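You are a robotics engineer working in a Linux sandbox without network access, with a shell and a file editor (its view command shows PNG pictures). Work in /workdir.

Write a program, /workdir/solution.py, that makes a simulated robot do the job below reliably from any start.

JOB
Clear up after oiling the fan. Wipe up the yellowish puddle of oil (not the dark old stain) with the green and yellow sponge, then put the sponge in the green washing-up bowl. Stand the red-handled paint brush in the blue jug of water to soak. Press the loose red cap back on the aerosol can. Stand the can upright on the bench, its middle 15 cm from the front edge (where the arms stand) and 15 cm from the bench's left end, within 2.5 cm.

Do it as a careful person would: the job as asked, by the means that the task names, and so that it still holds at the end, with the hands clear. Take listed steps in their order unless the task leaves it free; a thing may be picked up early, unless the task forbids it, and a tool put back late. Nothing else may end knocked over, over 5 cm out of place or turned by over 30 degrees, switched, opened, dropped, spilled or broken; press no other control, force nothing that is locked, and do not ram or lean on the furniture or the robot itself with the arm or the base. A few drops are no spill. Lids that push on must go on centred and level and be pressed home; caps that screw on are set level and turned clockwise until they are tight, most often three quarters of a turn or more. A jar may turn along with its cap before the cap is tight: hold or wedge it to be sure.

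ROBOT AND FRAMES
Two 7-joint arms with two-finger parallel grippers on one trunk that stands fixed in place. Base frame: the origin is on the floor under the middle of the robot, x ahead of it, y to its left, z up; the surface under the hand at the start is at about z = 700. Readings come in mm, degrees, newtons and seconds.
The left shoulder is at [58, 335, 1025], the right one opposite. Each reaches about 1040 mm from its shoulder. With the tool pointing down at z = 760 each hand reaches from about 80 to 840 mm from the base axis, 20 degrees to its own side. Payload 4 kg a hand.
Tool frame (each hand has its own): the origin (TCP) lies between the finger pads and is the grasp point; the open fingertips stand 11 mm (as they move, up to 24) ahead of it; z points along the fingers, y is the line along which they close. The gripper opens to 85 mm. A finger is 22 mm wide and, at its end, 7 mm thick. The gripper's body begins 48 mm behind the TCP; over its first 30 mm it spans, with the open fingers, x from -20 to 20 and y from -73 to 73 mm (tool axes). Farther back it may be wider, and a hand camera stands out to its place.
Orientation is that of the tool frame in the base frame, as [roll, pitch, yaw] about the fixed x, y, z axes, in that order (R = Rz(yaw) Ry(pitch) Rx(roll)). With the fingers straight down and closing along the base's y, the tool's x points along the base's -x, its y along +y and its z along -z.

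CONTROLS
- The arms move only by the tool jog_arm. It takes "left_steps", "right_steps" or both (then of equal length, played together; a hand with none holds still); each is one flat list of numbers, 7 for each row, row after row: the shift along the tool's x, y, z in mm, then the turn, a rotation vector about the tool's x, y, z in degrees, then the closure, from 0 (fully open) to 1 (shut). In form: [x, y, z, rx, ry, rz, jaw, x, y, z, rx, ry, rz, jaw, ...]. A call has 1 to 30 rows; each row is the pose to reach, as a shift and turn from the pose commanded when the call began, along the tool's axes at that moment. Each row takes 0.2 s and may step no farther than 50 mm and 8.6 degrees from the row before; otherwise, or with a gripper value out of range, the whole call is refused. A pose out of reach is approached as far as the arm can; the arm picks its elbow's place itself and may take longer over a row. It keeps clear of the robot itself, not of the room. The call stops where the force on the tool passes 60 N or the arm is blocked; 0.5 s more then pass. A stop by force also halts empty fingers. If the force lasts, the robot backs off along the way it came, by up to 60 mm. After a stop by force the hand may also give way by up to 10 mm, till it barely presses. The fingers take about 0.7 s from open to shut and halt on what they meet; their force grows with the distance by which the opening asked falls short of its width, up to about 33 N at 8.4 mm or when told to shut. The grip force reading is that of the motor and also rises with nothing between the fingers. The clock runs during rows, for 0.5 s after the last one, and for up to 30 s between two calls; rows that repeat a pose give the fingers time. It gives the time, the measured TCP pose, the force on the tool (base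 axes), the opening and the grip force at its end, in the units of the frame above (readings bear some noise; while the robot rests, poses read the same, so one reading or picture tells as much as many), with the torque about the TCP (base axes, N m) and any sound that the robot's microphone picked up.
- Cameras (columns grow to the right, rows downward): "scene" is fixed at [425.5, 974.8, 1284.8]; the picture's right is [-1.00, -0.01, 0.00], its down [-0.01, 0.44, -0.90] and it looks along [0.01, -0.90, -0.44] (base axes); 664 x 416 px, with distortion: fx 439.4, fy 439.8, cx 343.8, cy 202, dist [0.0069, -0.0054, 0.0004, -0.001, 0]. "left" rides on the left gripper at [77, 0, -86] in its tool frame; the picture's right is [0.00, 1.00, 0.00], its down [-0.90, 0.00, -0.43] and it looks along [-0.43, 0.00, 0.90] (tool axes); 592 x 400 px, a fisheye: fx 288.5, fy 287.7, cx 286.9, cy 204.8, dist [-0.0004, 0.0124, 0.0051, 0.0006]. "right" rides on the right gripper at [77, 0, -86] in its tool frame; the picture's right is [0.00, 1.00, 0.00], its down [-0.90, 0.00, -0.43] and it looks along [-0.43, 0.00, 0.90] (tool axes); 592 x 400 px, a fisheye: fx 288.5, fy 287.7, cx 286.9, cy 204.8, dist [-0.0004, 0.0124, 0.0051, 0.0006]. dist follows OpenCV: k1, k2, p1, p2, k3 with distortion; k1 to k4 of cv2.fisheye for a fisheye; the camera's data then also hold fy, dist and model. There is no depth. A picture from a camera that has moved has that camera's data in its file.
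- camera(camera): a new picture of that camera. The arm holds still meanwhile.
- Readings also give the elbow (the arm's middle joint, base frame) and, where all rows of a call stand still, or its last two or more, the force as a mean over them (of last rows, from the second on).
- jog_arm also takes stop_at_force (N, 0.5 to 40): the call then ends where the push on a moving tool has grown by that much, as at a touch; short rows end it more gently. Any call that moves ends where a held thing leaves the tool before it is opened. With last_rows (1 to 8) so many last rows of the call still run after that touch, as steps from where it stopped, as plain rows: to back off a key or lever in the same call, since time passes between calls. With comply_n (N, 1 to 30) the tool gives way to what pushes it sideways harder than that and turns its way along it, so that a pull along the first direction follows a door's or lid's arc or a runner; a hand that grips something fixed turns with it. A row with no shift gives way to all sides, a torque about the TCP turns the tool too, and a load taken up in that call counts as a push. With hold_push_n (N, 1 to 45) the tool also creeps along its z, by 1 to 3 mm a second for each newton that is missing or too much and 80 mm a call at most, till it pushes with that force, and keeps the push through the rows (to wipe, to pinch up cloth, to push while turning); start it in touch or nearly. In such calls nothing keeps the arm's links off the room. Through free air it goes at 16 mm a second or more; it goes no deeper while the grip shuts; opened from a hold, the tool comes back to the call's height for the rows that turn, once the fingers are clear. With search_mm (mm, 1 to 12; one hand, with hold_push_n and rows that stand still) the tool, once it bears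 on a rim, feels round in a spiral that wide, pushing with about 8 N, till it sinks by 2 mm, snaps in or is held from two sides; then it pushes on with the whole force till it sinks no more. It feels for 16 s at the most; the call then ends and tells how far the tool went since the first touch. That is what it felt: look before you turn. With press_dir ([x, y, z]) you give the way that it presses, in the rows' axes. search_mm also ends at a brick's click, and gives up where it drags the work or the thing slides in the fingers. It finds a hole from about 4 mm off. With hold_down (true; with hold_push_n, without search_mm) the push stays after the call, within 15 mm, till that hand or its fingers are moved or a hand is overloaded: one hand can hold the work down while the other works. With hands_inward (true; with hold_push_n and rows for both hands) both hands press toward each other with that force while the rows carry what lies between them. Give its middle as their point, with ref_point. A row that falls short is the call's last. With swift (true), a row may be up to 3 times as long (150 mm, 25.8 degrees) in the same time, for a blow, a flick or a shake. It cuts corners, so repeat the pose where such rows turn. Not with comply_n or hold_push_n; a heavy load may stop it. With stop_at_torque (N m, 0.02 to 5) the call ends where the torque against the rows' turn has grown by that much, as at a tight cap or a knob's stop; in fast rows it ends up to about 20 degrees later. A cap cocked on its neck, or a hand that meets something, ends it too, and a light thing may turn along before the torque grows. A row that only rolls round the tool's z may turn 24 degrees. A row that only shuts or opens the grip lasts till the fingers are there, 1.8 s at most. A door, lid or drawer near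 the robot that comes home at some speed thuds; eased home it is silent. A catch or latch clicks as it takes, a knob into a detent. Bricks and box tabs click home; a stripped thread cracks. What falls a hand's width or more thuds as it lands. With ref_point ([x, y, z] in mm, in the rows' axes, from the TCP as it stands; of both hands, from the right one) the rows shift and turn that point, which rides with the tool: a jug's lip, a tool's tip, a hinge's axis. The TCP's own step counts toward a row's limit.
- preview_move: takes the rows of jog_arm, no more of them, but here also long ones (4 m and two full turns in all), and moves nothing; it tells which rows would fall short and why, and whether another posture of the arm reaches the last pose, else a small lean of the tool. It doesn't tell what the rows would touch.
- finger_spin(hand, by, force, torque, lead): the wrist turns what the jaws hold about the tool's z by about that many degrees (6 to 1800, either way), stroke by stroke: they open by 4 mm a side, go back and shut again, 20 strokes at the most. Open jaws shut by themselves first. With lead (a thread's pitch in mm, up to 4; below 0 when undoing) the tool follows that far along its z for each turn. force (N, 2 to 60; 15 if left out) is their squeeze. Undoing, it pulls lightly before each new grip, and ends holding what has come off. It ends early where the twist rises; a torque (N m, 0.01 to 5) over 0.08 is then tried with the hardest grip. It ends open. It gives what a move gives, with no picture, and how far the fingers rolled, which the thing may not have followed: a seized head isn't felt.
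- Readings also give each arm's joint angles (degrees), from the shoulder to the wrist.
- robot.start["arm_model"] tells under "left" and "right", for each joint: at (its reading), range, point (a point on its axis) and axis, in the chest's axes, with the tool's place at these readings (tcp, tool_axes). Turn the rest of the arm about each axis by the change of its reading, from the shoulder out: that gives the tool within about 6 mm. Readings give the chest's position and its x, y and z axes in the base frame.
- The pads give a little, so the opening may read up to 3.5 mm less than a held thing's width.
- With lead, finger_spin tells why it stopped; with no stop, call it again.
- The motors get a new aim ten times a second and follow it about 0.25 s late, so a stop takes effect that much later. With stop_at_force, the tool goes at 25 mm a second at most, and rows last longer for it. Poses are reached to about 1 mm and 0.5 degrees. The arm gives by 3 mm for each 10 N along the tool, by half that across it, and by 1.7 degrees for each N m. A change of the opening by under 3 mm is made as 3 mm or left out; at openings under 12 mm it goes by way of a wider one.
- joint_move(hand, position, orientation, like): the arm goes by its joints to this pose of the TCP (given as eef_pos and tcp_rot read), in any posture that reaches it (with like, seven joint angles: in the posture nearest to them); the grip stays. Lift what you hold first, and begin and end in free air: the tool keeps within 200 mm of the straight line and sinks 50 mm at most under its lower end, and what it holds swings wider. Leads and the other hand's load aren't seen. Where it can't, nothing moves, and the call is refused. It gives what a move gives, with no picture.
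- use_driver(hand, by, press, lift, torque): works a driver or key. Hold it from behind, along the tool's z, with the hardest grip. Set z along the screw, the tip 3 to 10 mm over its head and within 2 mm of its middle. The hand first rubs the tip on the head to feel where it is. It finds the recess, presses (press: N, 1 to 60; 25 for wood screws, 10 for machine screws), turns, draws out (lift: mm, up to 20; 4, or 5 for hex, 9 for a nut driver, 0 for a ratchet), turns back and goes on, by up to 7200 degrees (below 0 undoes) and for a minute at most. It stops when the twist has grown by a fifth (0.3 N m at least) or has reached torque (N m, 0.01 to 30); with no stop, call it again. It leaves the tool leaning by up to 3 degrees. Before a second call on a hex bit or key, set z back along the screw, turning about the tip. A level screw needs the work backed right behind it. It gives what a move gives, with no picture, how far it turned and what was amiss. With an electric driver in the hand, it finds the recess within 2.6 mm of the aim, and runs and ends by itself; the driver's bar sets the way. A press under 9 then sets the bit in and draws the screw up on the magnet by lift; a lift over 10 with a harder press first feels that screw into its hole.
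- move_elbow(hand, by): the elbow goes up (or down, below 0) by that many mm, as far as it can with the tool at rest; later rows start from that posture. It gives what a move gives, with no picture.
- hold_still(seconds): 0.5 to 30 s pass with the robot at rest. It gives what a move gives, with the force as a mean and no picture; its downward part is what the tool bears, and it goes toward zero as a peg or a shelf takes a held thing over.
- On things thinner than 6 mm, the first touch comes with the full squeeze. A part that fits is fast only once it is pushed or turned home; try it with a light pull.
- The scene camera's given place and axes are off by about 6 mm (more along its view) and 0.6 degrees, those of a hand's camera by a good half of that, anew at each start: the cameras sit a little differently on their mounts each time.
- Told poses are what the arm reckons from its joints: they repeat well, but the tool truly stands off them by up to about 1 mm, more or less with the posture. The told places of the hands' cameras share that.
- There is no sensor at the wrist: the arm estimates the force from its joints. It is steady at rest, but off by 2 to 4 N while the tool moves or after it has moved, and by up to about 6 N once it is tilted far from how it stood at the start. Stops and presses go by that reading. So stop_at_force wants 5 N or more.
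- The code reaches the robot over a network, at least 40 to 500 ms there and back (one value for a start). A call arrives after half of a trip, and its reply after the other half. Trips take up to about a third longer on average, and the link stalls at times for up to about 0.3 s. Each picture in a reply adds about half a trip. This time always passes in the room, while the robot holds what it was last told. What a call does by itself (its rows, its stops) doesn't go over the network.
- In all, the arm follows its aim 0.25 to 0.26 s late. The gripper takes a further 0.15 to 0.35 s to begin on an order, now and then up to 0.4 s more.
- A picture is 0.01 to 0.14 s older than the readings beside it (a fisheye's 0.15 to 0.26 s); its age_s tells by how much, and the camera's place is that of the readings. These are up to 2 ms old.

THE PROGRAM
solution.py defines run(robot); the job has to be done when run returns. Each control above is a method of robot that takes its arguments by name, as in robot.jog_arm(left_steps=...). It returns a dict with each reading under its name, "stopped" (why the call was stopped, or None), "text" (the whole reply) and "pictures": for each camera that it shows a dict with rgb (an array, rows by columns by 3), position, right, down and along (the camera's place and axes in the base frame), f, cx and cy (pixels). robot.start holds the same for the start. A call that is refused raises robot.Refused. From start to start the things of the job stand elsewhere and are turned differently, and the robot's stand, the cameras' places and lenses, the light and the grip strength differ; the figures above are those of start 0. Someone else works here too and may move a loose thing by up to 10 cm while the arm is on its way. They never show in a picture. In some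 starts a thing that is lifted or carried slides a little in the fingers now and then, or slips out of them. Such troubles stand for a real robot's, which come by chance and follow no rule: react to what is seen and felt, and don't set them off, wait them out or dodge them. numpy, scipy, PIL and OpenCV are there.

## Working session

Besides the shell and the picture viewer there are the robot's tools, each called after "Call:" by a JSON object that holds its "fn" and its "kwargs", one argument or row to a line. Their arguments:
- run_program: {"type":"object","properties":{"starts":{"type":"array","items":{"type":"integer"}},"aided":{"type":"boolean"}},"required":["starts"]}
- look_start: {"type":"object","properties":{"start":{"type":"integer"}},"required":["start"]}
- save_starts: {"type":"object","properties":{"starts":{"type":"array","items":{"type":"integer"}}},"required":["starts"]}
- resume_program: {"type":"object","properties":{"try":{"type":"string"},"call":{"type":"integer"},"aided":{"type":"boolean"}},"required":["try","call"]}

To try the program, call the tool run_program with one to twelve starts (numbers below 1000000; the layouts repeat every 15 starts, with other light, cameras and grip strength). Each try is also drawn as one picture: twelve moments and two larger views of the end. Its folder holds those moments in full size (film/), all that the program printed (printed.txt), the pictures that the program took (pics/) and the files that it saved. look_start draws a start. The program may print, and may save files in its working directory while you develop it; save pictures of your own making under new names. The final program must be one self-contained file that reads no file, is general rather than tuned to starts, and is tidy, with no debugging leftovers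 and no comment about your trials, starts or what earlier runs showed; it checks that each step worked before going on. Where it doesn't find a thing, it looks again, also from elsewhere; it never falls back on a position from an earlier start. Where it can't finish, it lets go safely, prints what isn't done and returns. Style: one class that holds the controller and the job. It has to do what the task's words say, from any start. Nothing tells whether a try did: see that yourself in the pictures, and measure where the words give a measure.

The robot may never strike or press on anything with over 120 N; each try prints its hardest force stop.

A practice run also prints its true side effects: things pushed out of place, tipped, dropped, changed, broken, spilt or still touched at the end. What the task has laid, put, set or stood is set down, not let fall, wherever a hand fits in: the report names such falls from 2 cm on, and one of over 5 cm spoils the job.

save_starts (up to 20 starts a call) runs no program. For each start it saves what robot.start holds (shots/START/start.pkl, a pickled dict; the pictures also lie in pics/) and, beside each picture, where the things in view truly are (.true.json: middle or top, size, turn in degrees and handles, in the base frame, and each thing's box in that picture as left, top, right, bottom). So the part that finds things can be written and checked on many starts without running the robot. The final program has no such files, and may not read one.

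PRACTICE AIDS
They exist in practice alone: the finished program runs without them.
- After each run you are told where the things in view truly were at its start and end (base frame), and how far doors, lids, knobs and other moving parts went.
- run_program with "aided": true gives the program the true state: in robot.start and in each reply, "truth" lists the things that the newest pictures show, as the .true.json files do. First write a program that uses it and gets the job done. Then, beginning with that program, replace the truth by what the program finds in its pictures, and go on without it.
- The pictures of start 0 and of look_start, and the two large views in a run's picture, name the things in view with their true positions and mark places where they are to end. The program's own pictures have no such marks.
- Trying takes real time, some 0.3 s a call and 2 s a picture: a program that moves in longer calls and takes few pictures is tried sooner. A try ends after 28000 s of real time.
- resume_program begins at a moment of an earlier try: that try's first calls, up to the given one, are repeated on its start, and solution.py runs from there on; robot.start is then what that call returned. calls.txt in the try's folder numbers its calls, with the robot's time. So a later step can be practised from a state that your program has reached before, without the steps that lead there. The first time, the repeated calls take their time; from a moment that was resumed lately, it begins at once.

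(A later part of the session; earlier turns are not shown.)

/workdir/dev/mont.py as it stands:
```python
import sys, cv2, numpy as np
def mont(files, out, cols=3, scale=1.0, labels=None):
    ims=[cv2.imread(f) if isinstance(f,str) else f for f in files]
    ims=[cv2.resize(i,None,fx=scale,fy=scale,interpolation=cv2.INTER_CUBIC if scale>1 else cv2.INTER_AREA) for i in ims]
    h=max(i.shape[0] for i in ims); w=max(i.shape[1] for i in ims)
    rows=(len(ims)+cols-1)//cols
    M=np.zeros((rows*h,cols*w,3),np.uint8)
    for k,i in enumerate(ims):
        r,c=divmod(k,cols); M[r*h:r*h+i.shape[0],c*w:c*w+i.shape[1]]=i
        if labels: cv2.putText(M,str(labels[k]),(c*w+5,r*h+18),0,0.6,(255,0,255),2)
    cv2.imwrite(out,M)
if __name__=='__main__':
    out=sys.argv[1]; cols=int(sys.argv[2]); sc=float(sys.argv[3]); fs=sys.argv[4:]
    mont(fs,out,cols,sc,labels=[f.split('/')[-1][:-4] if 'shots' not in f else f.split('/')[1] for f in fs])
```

View /workdir/dev/m1.png

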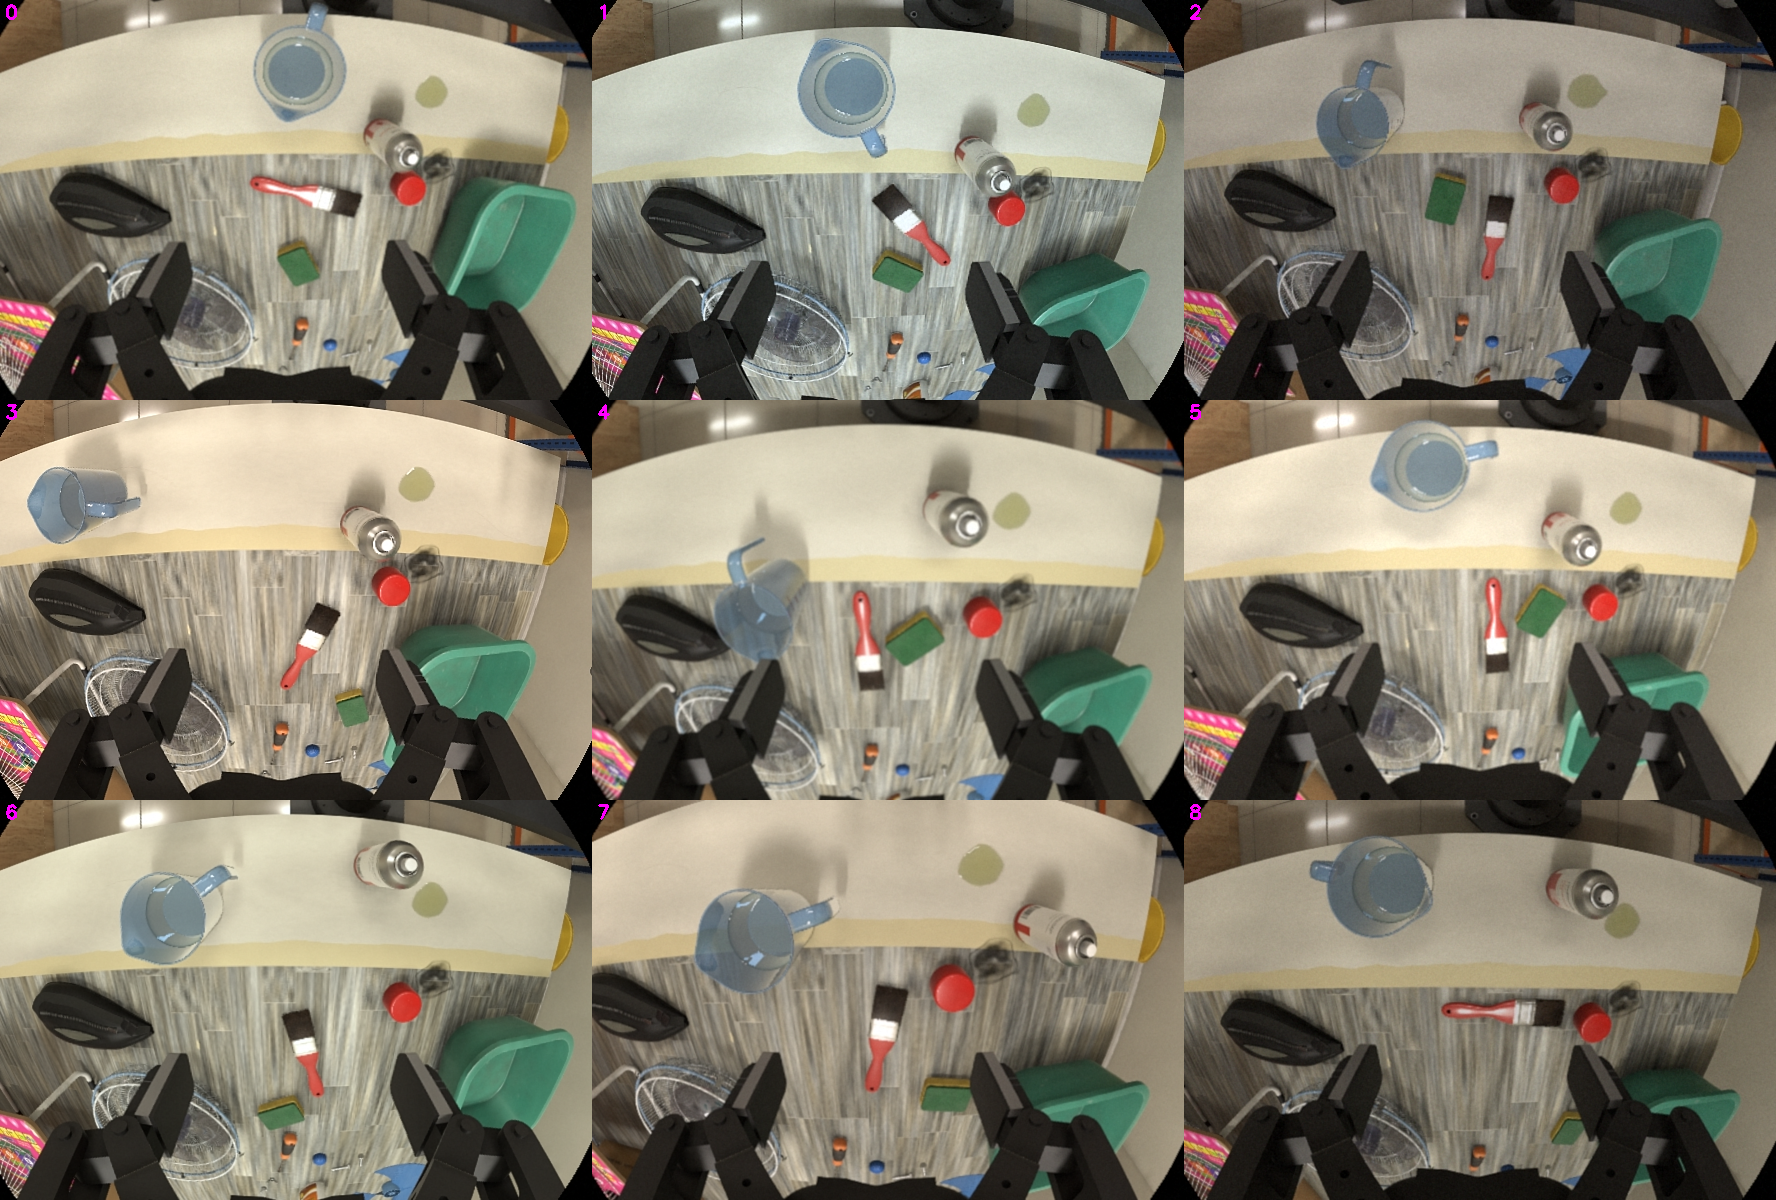

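View /workdir/dev/m2.png

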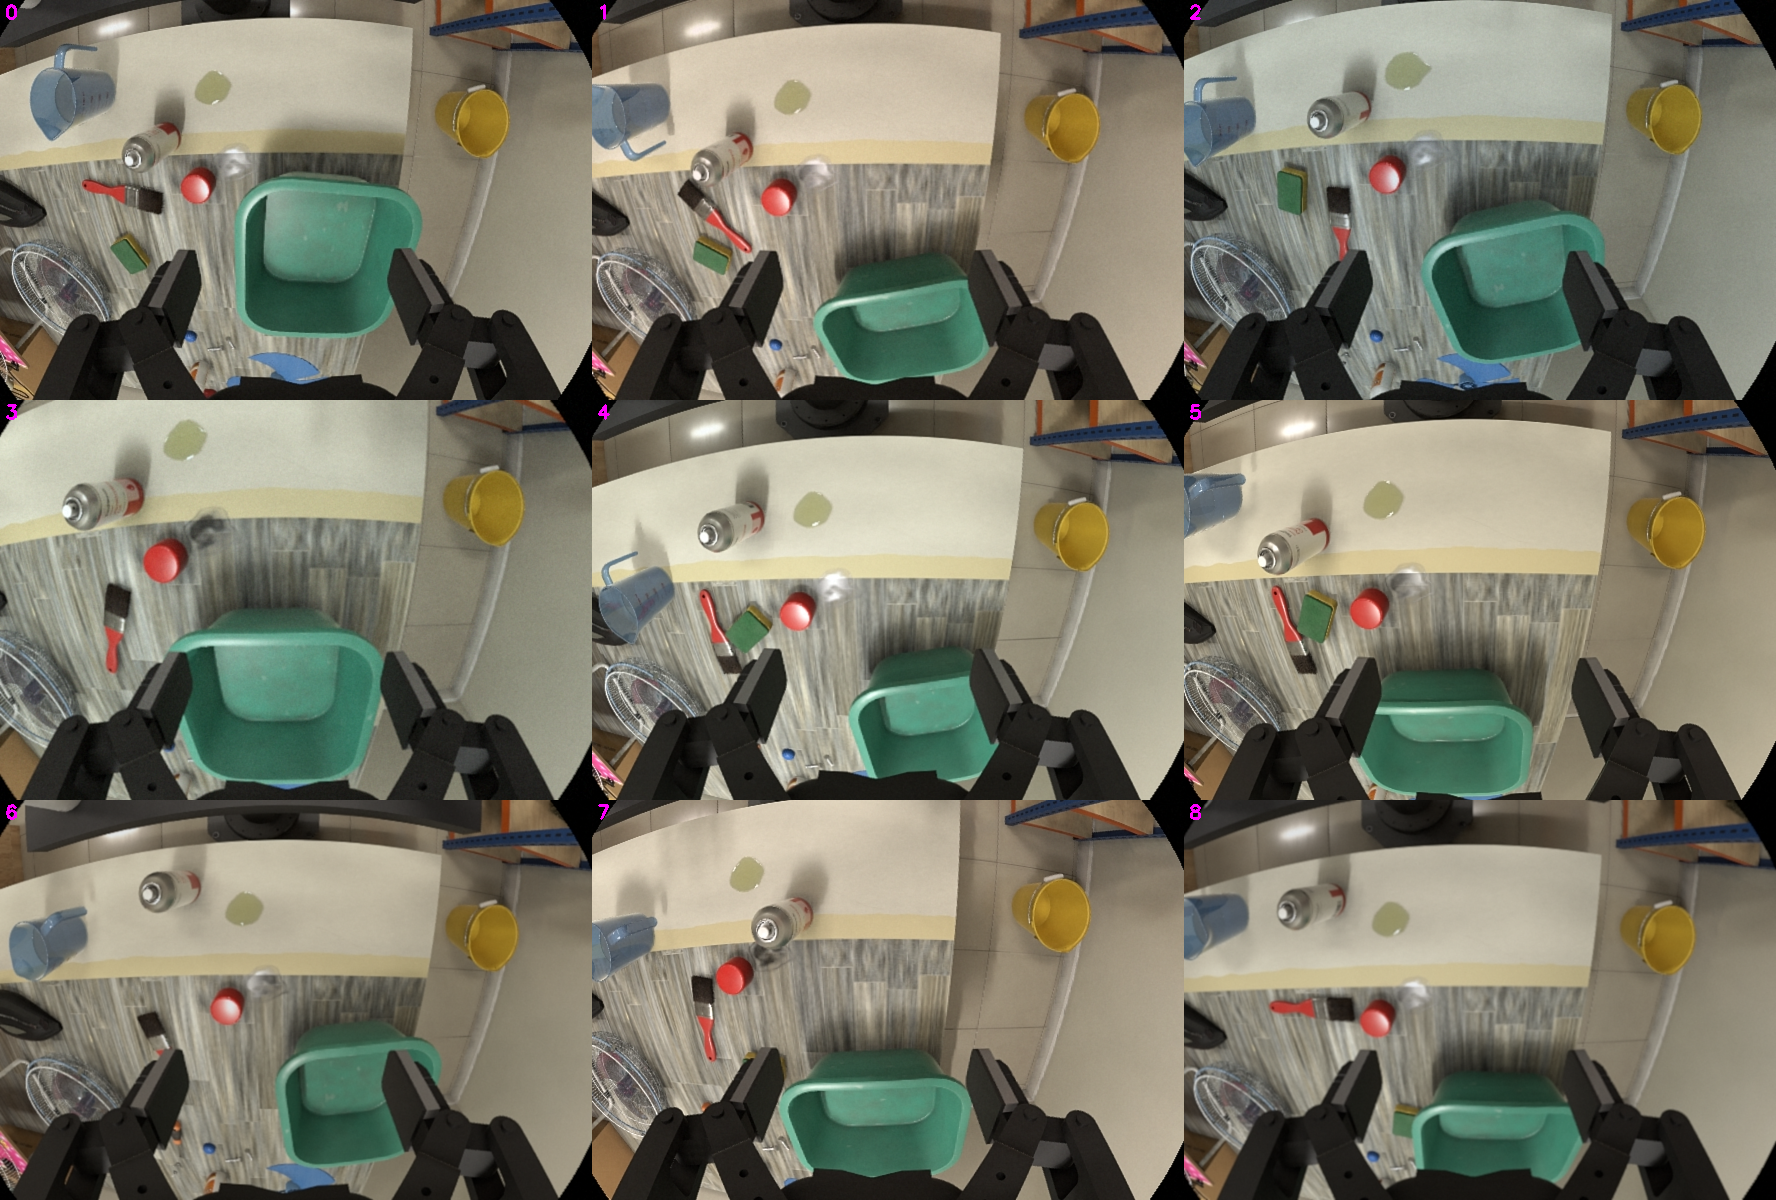

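View /workdir/dev/m3.png

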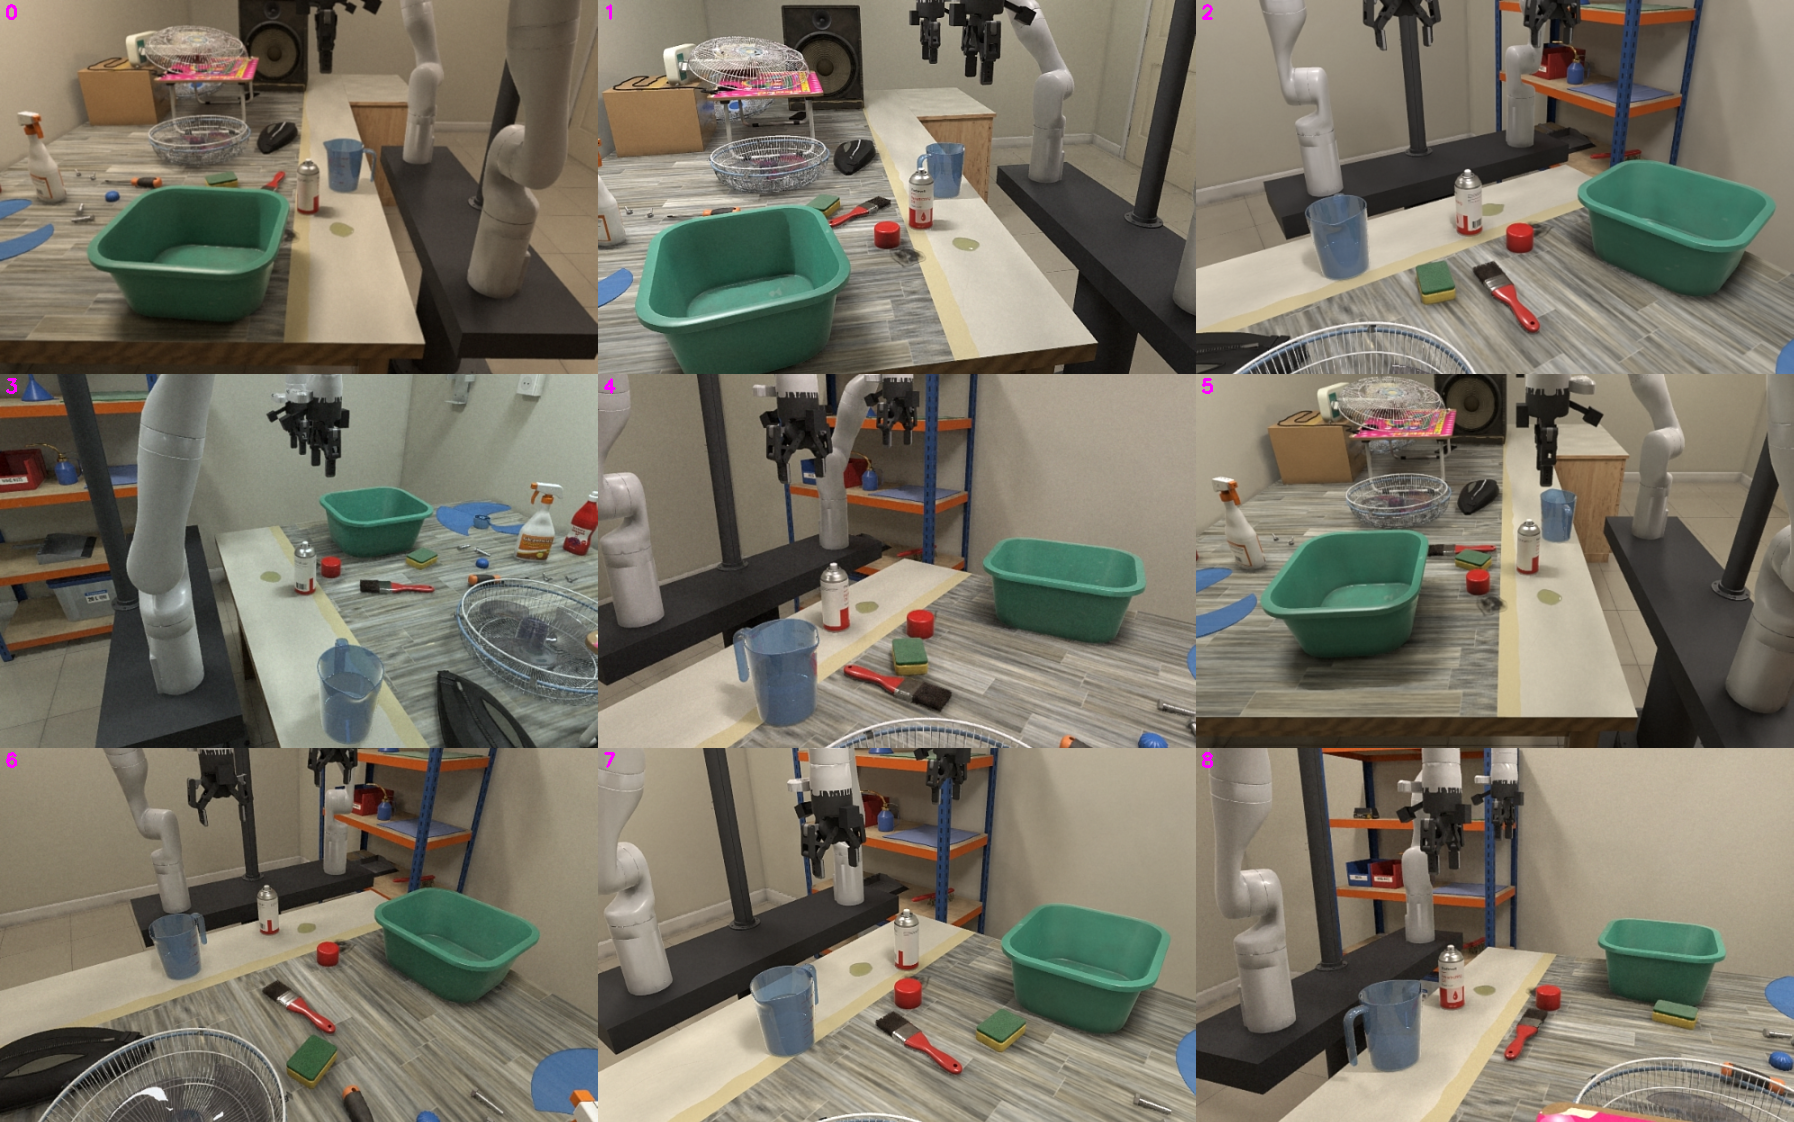

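```bash
cd /workdir; python3 dev/mont.py dev/m1.png 3 1 shots/{9,10,11,12,13,14}/pics/000_right.png shots/{9,10,11,12,13,14}/pics/000_left.png
cat > dev/tab.py <<'E'
import json,pickle,sys
for s in range(15):
    T={}
    for c in ('scene','left','right'):
        for t in json.load(open(f'shots/{s}/pics/000_{c}.true.json'))['things']: T[t['name']]=t
    d=pickle.load(open(f'shots/{s}/start.pkl','rb'))
    print(s,'L',d['left_eef_pos'],d['left_tcp_rot'],'R',d['right_eef_pos'],d['right_tcp_rot'],'chest',d['chest position'], 'scene', d['pictures']['scene']['position'], d['pictures']['left']['f'],d['pictures']['right']['f'])
    for n,t in T.items():
        print('    ',n[:12],t.get('centre',t.get('top')),t.get('yaw'),t.get('size'),t.get('foot_top_z',t.get('top_z')))
E
python3 dev/tab.py
```

```text
0 L [407.6, 212.8, 1160.5] [-180.0, 0.0, 180.0] R [407.5, -212.9, 1138.7] [180.0, 0.0, -180.0] chest [-0.0, 0.0, 1024.7] scene [ 425.5  974.8 1284.8] 288.5 288.5
     sponge [726.0, -188.0, 716.0] None None 732.0
     washing up b [666.0, 276.0, 775.0] -5.0 [360.0, 320.0, 150.0] [700.0, 850.0]
     paint brush [561.0, -172.0, 708.0] 76.0 [220.0, 51.0, 17.0] [700.0, 717.0]
     measuring ju [313.0, -190.0, 772.0] 163.0 [173.0, 120.0, 145.0] [700.0, 845.0]
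     penetrating  [441.0, -35.0, 781.0] -79.0 [66.0, 66.0, 162.0] [700.0, 861.0]
     clear left e [475.0, 180.0, 700.0] -90.0 [480.0, 420.0] None
1 L [443.3, 123.5, 1136.5] [-180.0, 0.0, -180.0] R [435.0, -326.2, 1117.3] [180.0, 0.1, 179.9] chest [-0.1, -0.0, 1024.9] scene [ 711.8  945.8 1256.3] 288.5 288.5
     sponge [747.0, -282.0, 716.0] None None 732.0
     washing up b [871.0, 189.0, 775.0] 102.0 [360.0, 320.0, 150.0] [700.0, 850.0]
     paint brush [648.0, -246.0, 708.0] -140.0 [220.0, 51.0, 17.0] [700.0, 717.0]
     measuring ju [386.0, -356.0, 772.0] 25.0 [173.0, 120.0, 145.0] [700.0, 845.0]
     penetrating  [489.0, -152.0, 781.0] 167.0 [66.0, 66.0, 162.0] [700.0, 861.0]
     clear left e [525.0, 80.0, 700.0] -90.0 [480.0, 420.0] None
2 L [438.5, 138.2, 1142.6] [180.0, 0.0, 180.0] R [410.6, -207.8, 1163.7] [179.9, 0.2, 179.9] chest [-0.0, -0.0, 1024.9] scene [1290.8 -574.6 1289.7] 288.5 288.5
     sponge [574.0, -256.0, 716.0] None None 732.0
     washing up b [753.0, 234.0, 775.0] -167.0 [360.0, 320.0, 150.0] [700.0, 850.0]
     paint brush [679.0, -153.0, 708.0] 173.0 [220.0, 51.0, 17.0] [700.0, 717.0]
     measuring ju [381.0, -378.0, 772.0] 161.0 [173.0, 120.0, 145.0] [700.0, 845.0]
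     penetrating  [410.0, -80.0, 781.0] -19.0 [66.0, 66.0, 162.0] [700.0, 861.0]
     clear left e [475.0, 130.0, 700.0] -90.0 [480.0, 420.0] None
3 L [494.4, 225.2, 1063.3] [-180.0, 0.0, -180.0] R [428.6, -165.8, 1112.3] [-180.0, 0.0, 180.0] chest [0.2, 0.0, 1024.7] scene [ 117.8 -978.5 1355.9] 288.5 288.5
     sponge [859.0, -4.0, 716.0] None None 732.0
     washing up b [778.0, 207.0, 775.0] 1.0 [360.0, 320.0, 150.0] [700.0, 850.0]
     paint brush [691.0, -125.0, 708.0] 157.0 [220.0, 51.0, 17.0] [700.0, 717.0]
     measuring ju [360.0, -498.0, 772.0] 77.0 [173.0, 120.0, 145.0] [700.0, 845.0]
     penetrating  [430.0, -38.0, 781.0] -165.0 [66.0, 66.0, 162.0] [700.0, 861.0]
     clear left e [475.0, 180.0, 700.0] -90.0 [480.0, 420.0] None
     lid [540.0, 30.0, 723.0] -90.0 [66.0, 66.0, 46.0] [700.0, 745.0]
4 L [419.8, 187.6, 1120.1] [179.9, 0.1, 180.0] R [431.8, -155.9, 1080.8] [179.9, -0.1, -179.9] chest [0.1, -0.1, 1024.8] scene [1065.3 -767.6 1206.4] 288.5 288.5
     sponge [638.0, -92.0, 716.0] None None 732.0
     washing up b [833.0, 305.0, 775.0] 9.0 [360.0, 320.0, 150.0] [700.0, 850.0]
     paint brush [660.0, -180.0, 708.0] 5.0 [220.0, 51.0, 17.0] [700.0, 717.0]
     measuring ju [522.0, -334.0, 772.0] -170.0 [173.0, 120.0, 145.0] [700.0, 845.0]
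     penetrating  [405.0, -55.0, 781.0] 131.0 [66.0, 66.0, 162.0] [700.0, 861.0]
     clear left e [525.0, 180.0, 700.0] -90.0 [480.0, 420.0] None
     lid [590.0, 30.0, 723.0] -90.0 [66.0, 66.0, 46.0] [700.0, 745.0]
5 L [443.0, 121.3, 1091.6] [-180.0, 0.0, 179.9] R [434.7, -326.5, 1124.8] [180.0, 0.0, -180.0] chest [0.1, 0.0, 1024.7] scene [ 511.7  853.1 1324.2] 288.5 288.5
     sponge [612.0, -194.0, 716.0] None None 732.0
     washing up b [863.0, 53.0, 775.0] 94.0 [360.0, 320.0, 150.0] [700.0, 850.0]
     paint brush [660.0, -280.0, 708.0] 5.0 [220.0, 51.0, 17.0] [700.0, 717.0]
     measuring ju [340.0, -377.0, 772.0] 105.0 [173.0, 120.0, 145.0] [700.0, 845.0]
     penetrating  [450.0, -170.0, 781.0] -90.0 [66.0, 66.0, 162.0] [700.0, 861.0]
     clear left e [525.0, 80.0, 700.0] -90.0 [480.0, 420.0] None
     lid [590.0, -70.0, 723.0] -90.0 [66.0, 66.0, 46.0] [700.0, 745.0]
6 L [362.9, 98.4, 1156.0] [180.0, 0.0, 180.0] R [397.3, -232.3, 1103.1] [180.0, 0.2, -179.9] chest [-0.1, 0.1, 1025.0] scene [1248.7 -504.2 1313.2] 288.5 288.5
     sponge [830.0, -247.0, 716.0] None None 732.0
     washing up b [728.0, 248.0, 775.0] -174.0 [360.0, 320.0, 150.0] [700.0, 850.0]
     paint brush [672.0, -191.0, 708.0] -165.0 [220.0, 51.0, 17.0] [700.0, 717.0]
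     measuring ju [361.0, -380.0, 772.0] 123.0 [173.0, 120.0, 145.0] [700.0, 845.0]
     penetrating  [301.0, -94.0, 781.0] -112.0 [66.0, 66.0, 162.0] [700.0, 861.0]
     clear left e [475.0, 130.0, 700.0] -90.0 [480.0, 420.0] None
7 L [446.9, 309.2, 1120.9] [180.0, 0.0, -180.0] R [451.9, -82.2, 1041.0] [-180.0, 0.0, -179.9] chest [0.0, -0.0, 1024.8] scene [1081.1 -675.6 1315.3] 288.5 288.5
     sponge [771.0, 49.0, 716.0] None None 732.0
     washing up b [840.0, 309.0, 775.0] 94.0 [360.0, 320.0, 150.0] [700.0, 850.0]
     paint brush [652.0, -80.0, 708.0] 170.0 [220.0, 51.0, 17.0] [700.0, 717.0]
     measuring ju [432.0, -217.0, 772.0] 106.0 [173.0, 120.0, 145.0] [700.0, 845.0]
     penetrating  [433.0, 162.0, 781.0] -172.0 [66.0, 66.0, 162.0] [700.0, 861.0]
     clear left e [475.0, 180.0, 700.0] -90.0 [480.0, 420.0] None
     lid [540.0, 30.0, 723.0] -90.0 [66.0, 66.0, 46.0] [700.0, 745.0]
8 L [406.7, 215.4, 1119.2] [-180.0, 0.0, 180.0] R [416.1, -196.0, 1078.7] [-180.0, 0.0, -180.0] chest [0.0, 0.0, 1024.9] scene [ 794.4 -973.9 1178.5] 288.5 288.5
     sponge [899.0, 47.0, 716.0] None None 732.0
     washing up b [859.0, 274.0, 775.0] 86.0 [360.0, 320.0, 150.0] [700.0, 850.0]
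     paint brush [574.0, -136.0, 708.0] 88.0 [220.0, 51.0, 17.0] [700.0, 717.0]
     measuring ju [343.0, -323.0, 772.0] -110.0 [173.0, 120.0, 145.0] [700.0, 845.0]
     penetrating  [353.0, -46.0, 781.0] 26.0 [66.0, 66.0, 162.0] [700.0, 861.0]
     clear left e [525.0, 180.0, 700.0] -90.0 [480.0, 420.0] None
9 L [355.7, 121.6, 1162.3] [-180.0, 0.0, 179.9] R [412.8, -202.1, 1090.1] [179.9, 0.0, 179.9] chest [0.2, 0.2, 1024.7] scene [1172.9 -775.9 1124.3] 288.5 288.5
     sponge [922.0, -172.0, 716.0] None None 732.0
     washing up b [785.0, 82.0, 775.0] -84.0 [360.0, 320.0, 150.0] [700.0, 850.0]
     paint brush [501.0, -186.0, 708.0] 81.0 [220.0, 51.0, 17.0] [700.0, 717.0]
     measuring ju [289.0, -357.0, 772.0] -88.0 [173.0, 120.0, 145.0] [700.0, 845.0]
     penetrating  [287.0, -99.0, 781.0] 137.0 [66.0, 66.0, 162.0] [700.0, 861.0]
     clear left e [475.0, 130.0, 700.0] -90.0 [480.0, 420.0] None
     lid [540.0, -20.0, 723.0] -90.0 [66.0, 66.0, 46.0] [700.0, 745.0]
10 L [439.4, 135.4, 1093.2] [-180.0, 0.0, 180.0] R [410.5, -207.5, 1142.5] [-180.0, 0.0, -180.0] chest [0.0, 0.1, 1024.9] scene [1320.1 -572.5 1356.7] 288.5 288.5
     sponge [784.0, -280.0, 716.0] None None 732.0
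     washing up b [747.0, 237.0, 775.0] 2.0 [360.0, 320.0, 150.0] [700.0, 850.0]
     paint brush [600.0, -178.0, 708.0] 122.0 [220.0, 51.0, 17.0] [700.0, 717.0]
     measuring ju [356.0, -484.0, 772.0] 30.0 [173.0, 120.0, 145.0] [700.0, 845.0]
     penetrating  [435.0, -107.0, 781.0] -51.0 [66.0, 66.0, 162.0] [700.0, 861.0]
     clear left e [475.0, 130.0, 700.0] -90.0 [480.0, 420.0] None
     lid [540.0, -20.0, 723.0] -90.0 [66.0, 66.0, 46.0] [700.0, 745.0]
11 L [347.2, 144.3, 1168.8] [-180.0, 0.0, -180.0] R [433.7, -152.2, 1065.1] [-180.0, -0.1, 180.0] chest [-0.0, 0.1, 1024.7] scene [ 686.2 -921.7 1112.1] 288.5 288.5
     sponge [554.0, 110.0, 716.0] None None 732.0
     washing up b [740.0, 223.0, 775.0] -2.0 [360.0, 320.0, 150.0] [700.0, 850.0]
     paint brush [682.0, -174.0, 708.0] -2.0 [220.0, 51.0, 17.0] [700.0, 717.0]
     measuring ju [336.0, -301.0, 772.0] -94.0 [173.0, 120.0, 145.0] [700.0, 845.0]
     penetrating  [283.0, -116.0, 781.0] -159.0 [66.0, 66.0, 162.0] [700.0, 861.0]
     clear left e [475.0, 130.0, 700.0] -90.0 [480.0, 420.0] None
     lid [540.0, -20.0, 723.0] -90.0 [66.0, 66.0, 46.0] [700.0, 745.0]
12 L [364.7, 91.1, 1153.1] [179.9, -0.1, -180.0] R [397.2, -232.0, 1105.8] [179.9, 0.1, 180.0] chest [0.1, 0.0, 1024.7] scene [ 980.4 -880.8 1248.3] 288.5 288.5
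     sponge [671.0, -285.0, 716.0] None None 732.0
     washing up b [821.0, 126.0, 775.0] -180.0 [360.0, 320.0, 150.0] [700.0, 850.0]
     paint brush [679.0, -172.0, 708.0] 0.0 [220.0, 51.0, 17.0] [700.0, 717.0]
     measuring ju [507.0, -355.0, 772.0] 21.0 [173.0, 120.0, 145.0] [700.0, 845.0]
     penetrating  [349.0, -111.0, 781.0] 46.0 [66.0, 66.0, 162.0] [700.0, 861.0]
     clear left e [475.0, 130.0, 700.0] -90.0 [480.0, 420.0] None
13 L [452.7, 79.3, 1103.2] [-180.0, 0.0, 180.0] R [470.5, -272.3, 1086.9] [-180.0, 0.1, -180.0] chest [-0.0, 0.1, 1024.8] scene [  806.5 -1018.7  1171.4] 288.5 288.5
     sponge [757.0, -160.0, 716.0] None None 732.0
     washing up b [684.0, 212.0, 775.0] -174.0 [360.0, 320.0, 150.0] [700.0, 850.0]
     paint brush [598.0, -241.0, 708.0] 88.0 [220.0, 51.0, 17.0] [700.0, 717.0]
     measuring ju [285.0, -474.0, 772.0] 79.0 [173.0, 120.0, 145.0] [700.0, 845.0]
     penetrating  [351.0, -169.0, 781.0] -171.0 [66.0, 66.0, 162.0] [700.0, 861.0]
     clear left e [475.0, 80.0, 700.0] -90.0 [480.0, 420.0] None
     lid [540.0, -70.0, 723.0] -90.0 [66.0, 66.0, 46.0] [700.0, 745.0]
     fourth rim c [697.0, -473.0, 779.0] None None None
14 L [452.0, 83.3, 1111.6] [180.0, 0.0, -180.0] R [419.5, -188.5, 1096.0] [180.0, 0.1, -180.0] chest [-0.2, -0.0, 1024.8] scene [  279.3 -1086.9  1281.6] 288.5 288.5
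     sponge [819.0, -134.0, 716.0] None None 732.0
     washing up b [856.0, 208.0, 775.0] 171.0 [360.0, 320.0, 150.0] [700.0, 850.0]
     paint brush [728.0, -228.0, 708.0] -13.0 [220.0, 51.0, 17.0] [700.0, 717.0]
     measuring ju [426.0, -542.0, 772.0] -56.0 [173.0, 120.0, 145.0] [700.0, 845.0]
     penetrating  [458.0, -91.0, 781.0] 49.0 [66.0, 66.0, 162.0] [700.0, 861.0]
     clear left e [525.0, 130.0, 700.0] -90.0 [480.0, 420.0] None
     lid [590.0, -20.0, 723.0] -90.0 [66.0, 66.0, 46.0] [700.0, 745.0]
```

View /workdir/dev/m1.png

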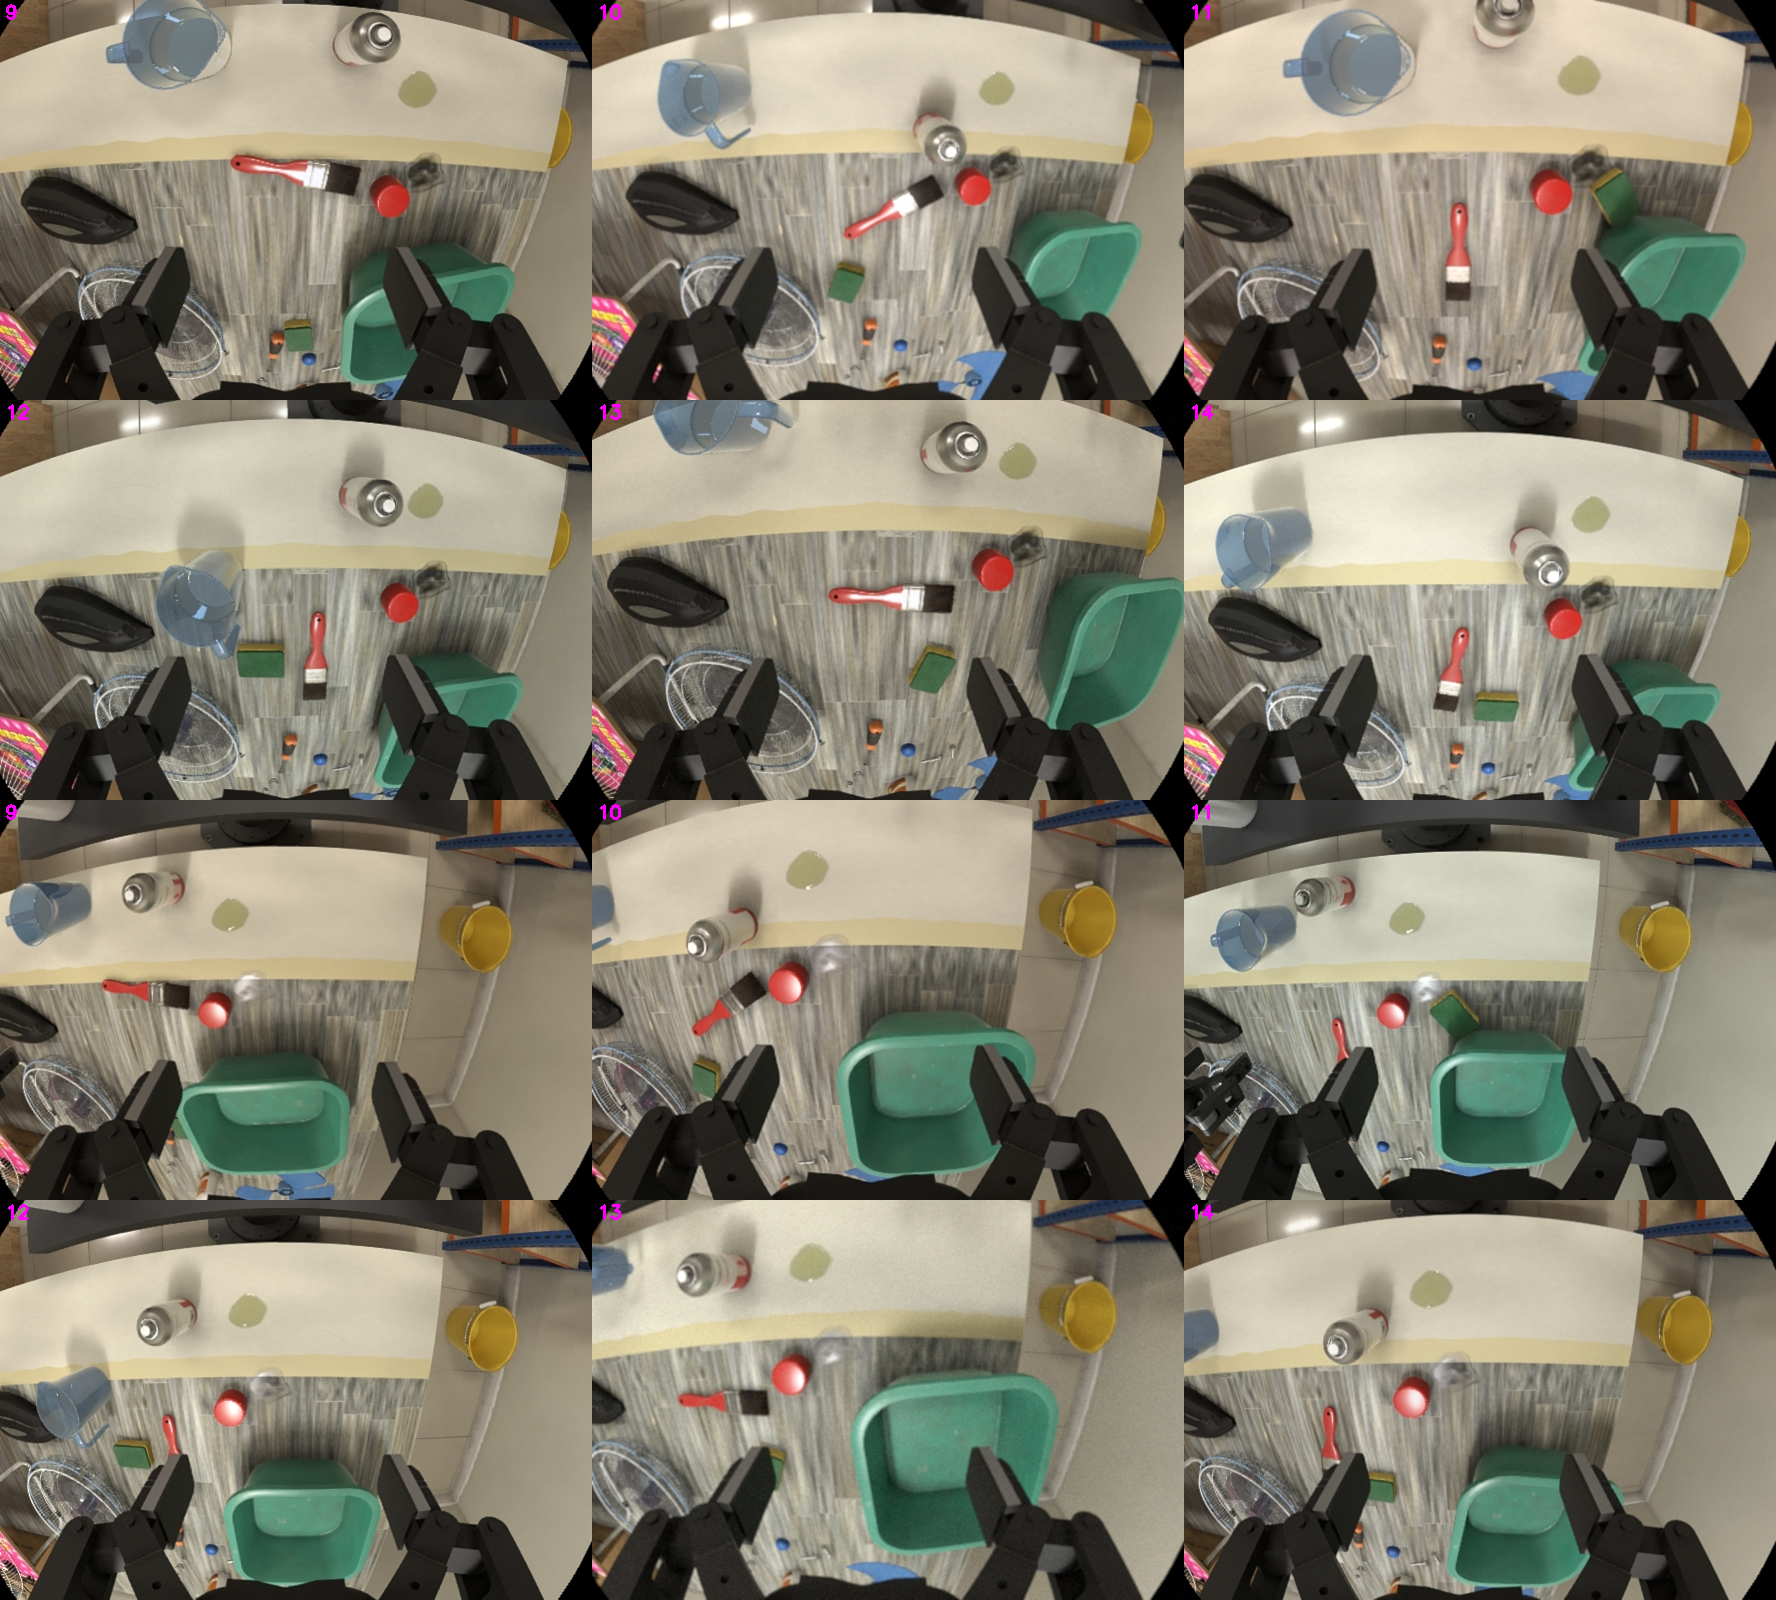

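```bash
cd /workdir; cat > solution.py <<'E'
import numpy as np, time, pickle
from scipy.spatial.transform import Rotation as Rot

def frame(heading, tilt=0.0):
    return (Rot.from_euler('z', heading, degrees=True)*Rot.from_euler('y', -tilt, degrees=True)*Rot.from_euler('x',180,degrees=True)).as_matrix()

def run(robot):
    print([a for a in dir(robot) if not a.startswith('_')])
    print(robot.start.get('truth'))
    def show(tag, r):
        print('==',tag, {k:v for k,v in r.items() if k not in ('pictures','text','truth')}, list(r.get('pictures',{})))
    t=time.time()
    r=robot.jog_arm(right_steps=[0,0,10,0,0,0,0]); show('jog',r); print(r['text'], time.time()-t)
    r=robot.preview_move(right_steps=[-700,0,300,0,0,0,0]); show('preview',r); print(r['text'])
    r=robot.preview_move(right_steps=[-100,0,100,0,0,0,0]); show('preview',r); print(r['text'])
    def jm(hand,p,R,**k):
        try:
            r=robot.joint_move(hand=hand,position=list(map(float,p)),orientation=Rot.from_matrix(R).as_euler('xyz',degrees=True).tolist(),**k)
            print('jm',hand,p,r['clock'],r[hand+'_eef_pos'],r[hand+'_tcp_rot'],r[hand+'_joint angles'],r[hand+'_elbow'],r['stopped'])
        except robot.Refused as e:
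            print('refused',p,e)
    def cam(c):
        r=robot.camera(camera=c); return r
    # look at the left gripper with the right camera
    jm('left',[450,150,1000],frame(180))
    jm('right',[450,-150,1000],frame(90,75))
    r=cam('right'); show('cam',r)
    jm('left',[450,150,1000],frame(90))
    cam('right')
    jm('left',[300,400,1100],frame(180))
    # can from above, from the side
    jm('right',[441+77,-35,900],frame(180)); cam('right')
    jm('right',[441-77,-35,900],frame(0)); cam('right')
    jm('right',[441,-35-120,800],frame(90,50)); cam('right')
    jm('right',[441,-35-120,1000],frame(90,0))
    jm('right',[313-20,-190,960],frame(0)); cam('right')
    jm('right',[561,-172,860],frame(76+180)); cam('right')
    jm('right',[700,-188,860],frame(0)); cam('right')
    jm('right',[500,-188,1150],frame(0,20)); cam('right')
    jm('right',[400,-400,1100],frame(0,20))
    jm('left',[540,30,880],frame(0)); cam('left')
    jm('left',[340,60,900],frame(180)); cam('left')
    jm('left',[600,270,1100],frame(0,20)); cam('left')
E
```

```text
(no output)
```

Call:
{"fn": "run_program", "kwargs": {
  "starts": [0],
  "aided": true
}}

```text
start 0: the program ran to its end; ended at 97 s after 31 calls; force stops 0; side effects: jug tipped; spilled 575 ml or g; jug was pushed out of place; something was spilt; picture: runs/002_start0/film.png
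truly, at the start (base frame, mm): sponge middle [726.0, -188.0, 716.0]; washing up bowl middle [666.0, 276.0, 775.0], turned -5.0 degrees; paint brush middle [561.0, -172.0, 708.0], turned 76.0 degrees; measuring jug middle [313.0, -190.0, 772.0], turned 163.0 degrees; penetrating oil can middle [441.0, -35.0, 781.0], turned -79.0 degrees; clear left end of the bench top [475.0, 180.0, 700.0], turned -90.0 degrees
truly, at the end (base frame, mm): sponge middle [743.0, -171.0, 716.0]; washing up bowl middle [666.0, 276.0, 775.0], turned -5.0 degrees; paint brush middle [595.0, -167.0, 708.0], turned 163.0 degrees; measuring jug middle [358.0, -295.0, 751.0], turned -76.0 degrees; penetrating oil can middle [441.0, -36.0, 781.0], turned -79.0 degrees; clear left end of the bench top [475.0, 180.0, 700.0], turned -90.0 degrees; fourth rim clip of the small front guard middle [697.0, -373.0, 779.0], turned to 70.0 degrees (shut 0.0, open 70.0); lid middle [540.0, 30.0, 723.0], turned -90.0 degrees
truly, parts that move: fourth rim clip of the small front guard turns from 0 (shut) to 70 (open) degrees: 70 at the start, 70 to 70 on the way, 70 at the end; third rim clip of the small front guard turns from 0 (shut) to 70 (open) degrees: 70 at the start, 70 to 70 on the way, 70 at the end; fifth rim clip of the small front guard turns from 0 (shut) to 70 (open) degrees: 70 at the start, 70 to 70 on the way, 70 at the end
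from here)
== preview {'stopped': None, 'every row is in reach': ''} []
every row is in reach
jm left [450, 150, 1000] 3.6 [450.2, 149.5, 1000.1] [-180.0, 0.1, -179.8] [-8.1, 26.3, -48.8, 91.1, 20.6, 71.9, 135.6] [238.9, 363.0, 1403.9] None
jm right [450, -150, 1000] 7.1 [450.2, -150.3, 999.7] [180.0, -75.0, 89.8] [-55.9, 59.2, -64.1, 112.5, -34.0, 46.3, 121.3] [253.9, -632.1, 1245.0] None
== cam {'stopped': None, 'taken': ''} ['right']
jm left [450, 150, 1000] 20.1 [449.5, 150.4, 999.7] [-179.9, 0.0, 89.8] [59.2, 23.4, 49.8, 93.5, -18.6, 71.9, -95.6] [153.9, 187.0, 1409.1] None
jm left [300, 400, 1100] 25.1 [299.8, 399.8, 1099.5] [-179.8, -0.1, -180.0] [87.9, 21.1, 132.9, 105.6, -15.4, 89.3, -132.8] [82.0, 175.0, 1416.0] None
jm right [518, -35, 900] 29.2 [517.6, -35.0, 900.2] [-179.9, -0.2, 179.7] [12.2, 45.2, -39.4, 76.7, 29.0, 68.3, 125.9] [351.0, -274.1, 1323.9] None
jm right [364, -35, 900] 37.9 [363.4, -35.4, 899.8] [-179.9, 0.2, 0.1] [77.1, 30.7, 48.7, 104.9, -27.4, 57.0, -16.8] [116.1, -117.9, 1383.9] None
jm right [441, -155, 800] 48.1 [441.2, -154.8, 799.8] [179.7, -49.9, 90.1] [-19.8, 49.7, -14.7, 118.3, -63.8, 43.3, 158.6] [359.1, -444.1, 1298.1] None
jm right [441, -155, 1000] 53.4 [440.7, -154.8, 1000.1] [-179.7, 0.0, 90.0] [54.7, 20.3, 41.8, 95.0, -14.3, 70.4, 80.1] [151.8, -211.9, 1417.9] None
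jm right [293, -190, 960] 60.0 [292.7, -189.7, 959.7] [-179.9, 0.1, 0.0] [45.3, 1.2, 15.1, 122.9, -0.5, 56.0, -30.0] [71.0, -326.0, 1445.2] None
jm right [561, -172, 860] 64.4 [561.4, -171.6, 860.0] [-180.0, 0.2, -104.0] [45.4, 47.2, 50.6, 86.7, -39.0, 64.8, -90.7] [285.0, -113.0, 1307.0] None
jm right [700, -188, 860] 69.4 [699.7, -188.4, 859.8] [-179.8, 0.3, -0.1] [6.7, 58.2, -15.8, 47.9, 13.6, 75.4, -18.9] [414.9, -294.4, 1248.1] None
jm right [500, -188, 1150] 73.1 [499.7, -188.1, 1150.8] [179.8, -19.9, 0.3] [16.8, 7.0, -7.1, 83.2, 9.3, 71.8, -24.9] [110.2, -321.0, 1442.7] None
jm right [400, -400, 1100] 76.3 [400.0, -400.4, 1100.3] [179.9, -20.0, 0.2] [13.9, -10.9, 24.8, 108.7, 0.8, 61.5, 11.3] [-13.1, -354.0, 1438.0] None
jm left [540, 30, 880] 83.0 [540.3, 30.5, 880.2] [-179.8, 0.2, 0.0] [44.5, 44.2, 24.1, 74.6, -18.2, 65.2, -18.8] [275.0, 126.9, 1325.1] None
jm left [340, 60, 900] 90.0 [339.6, 60.2, 899.9] [179.9, -0.1, -179.9] [-1.0, 41.6, -71.3, 108.4, 44.3, 64.1, 92.1] [334.7, 344.0, 1342.9] None
jm left [600, 270, 1100] 96.1 [599.8, 270.8, 1100.1] [-180.0, -20.1, 0.3] [18.9, 17.3, 16.0, 79.7, -3.4, 63.6, -3.8] [182.1, 293.8, 1426.2] None
```

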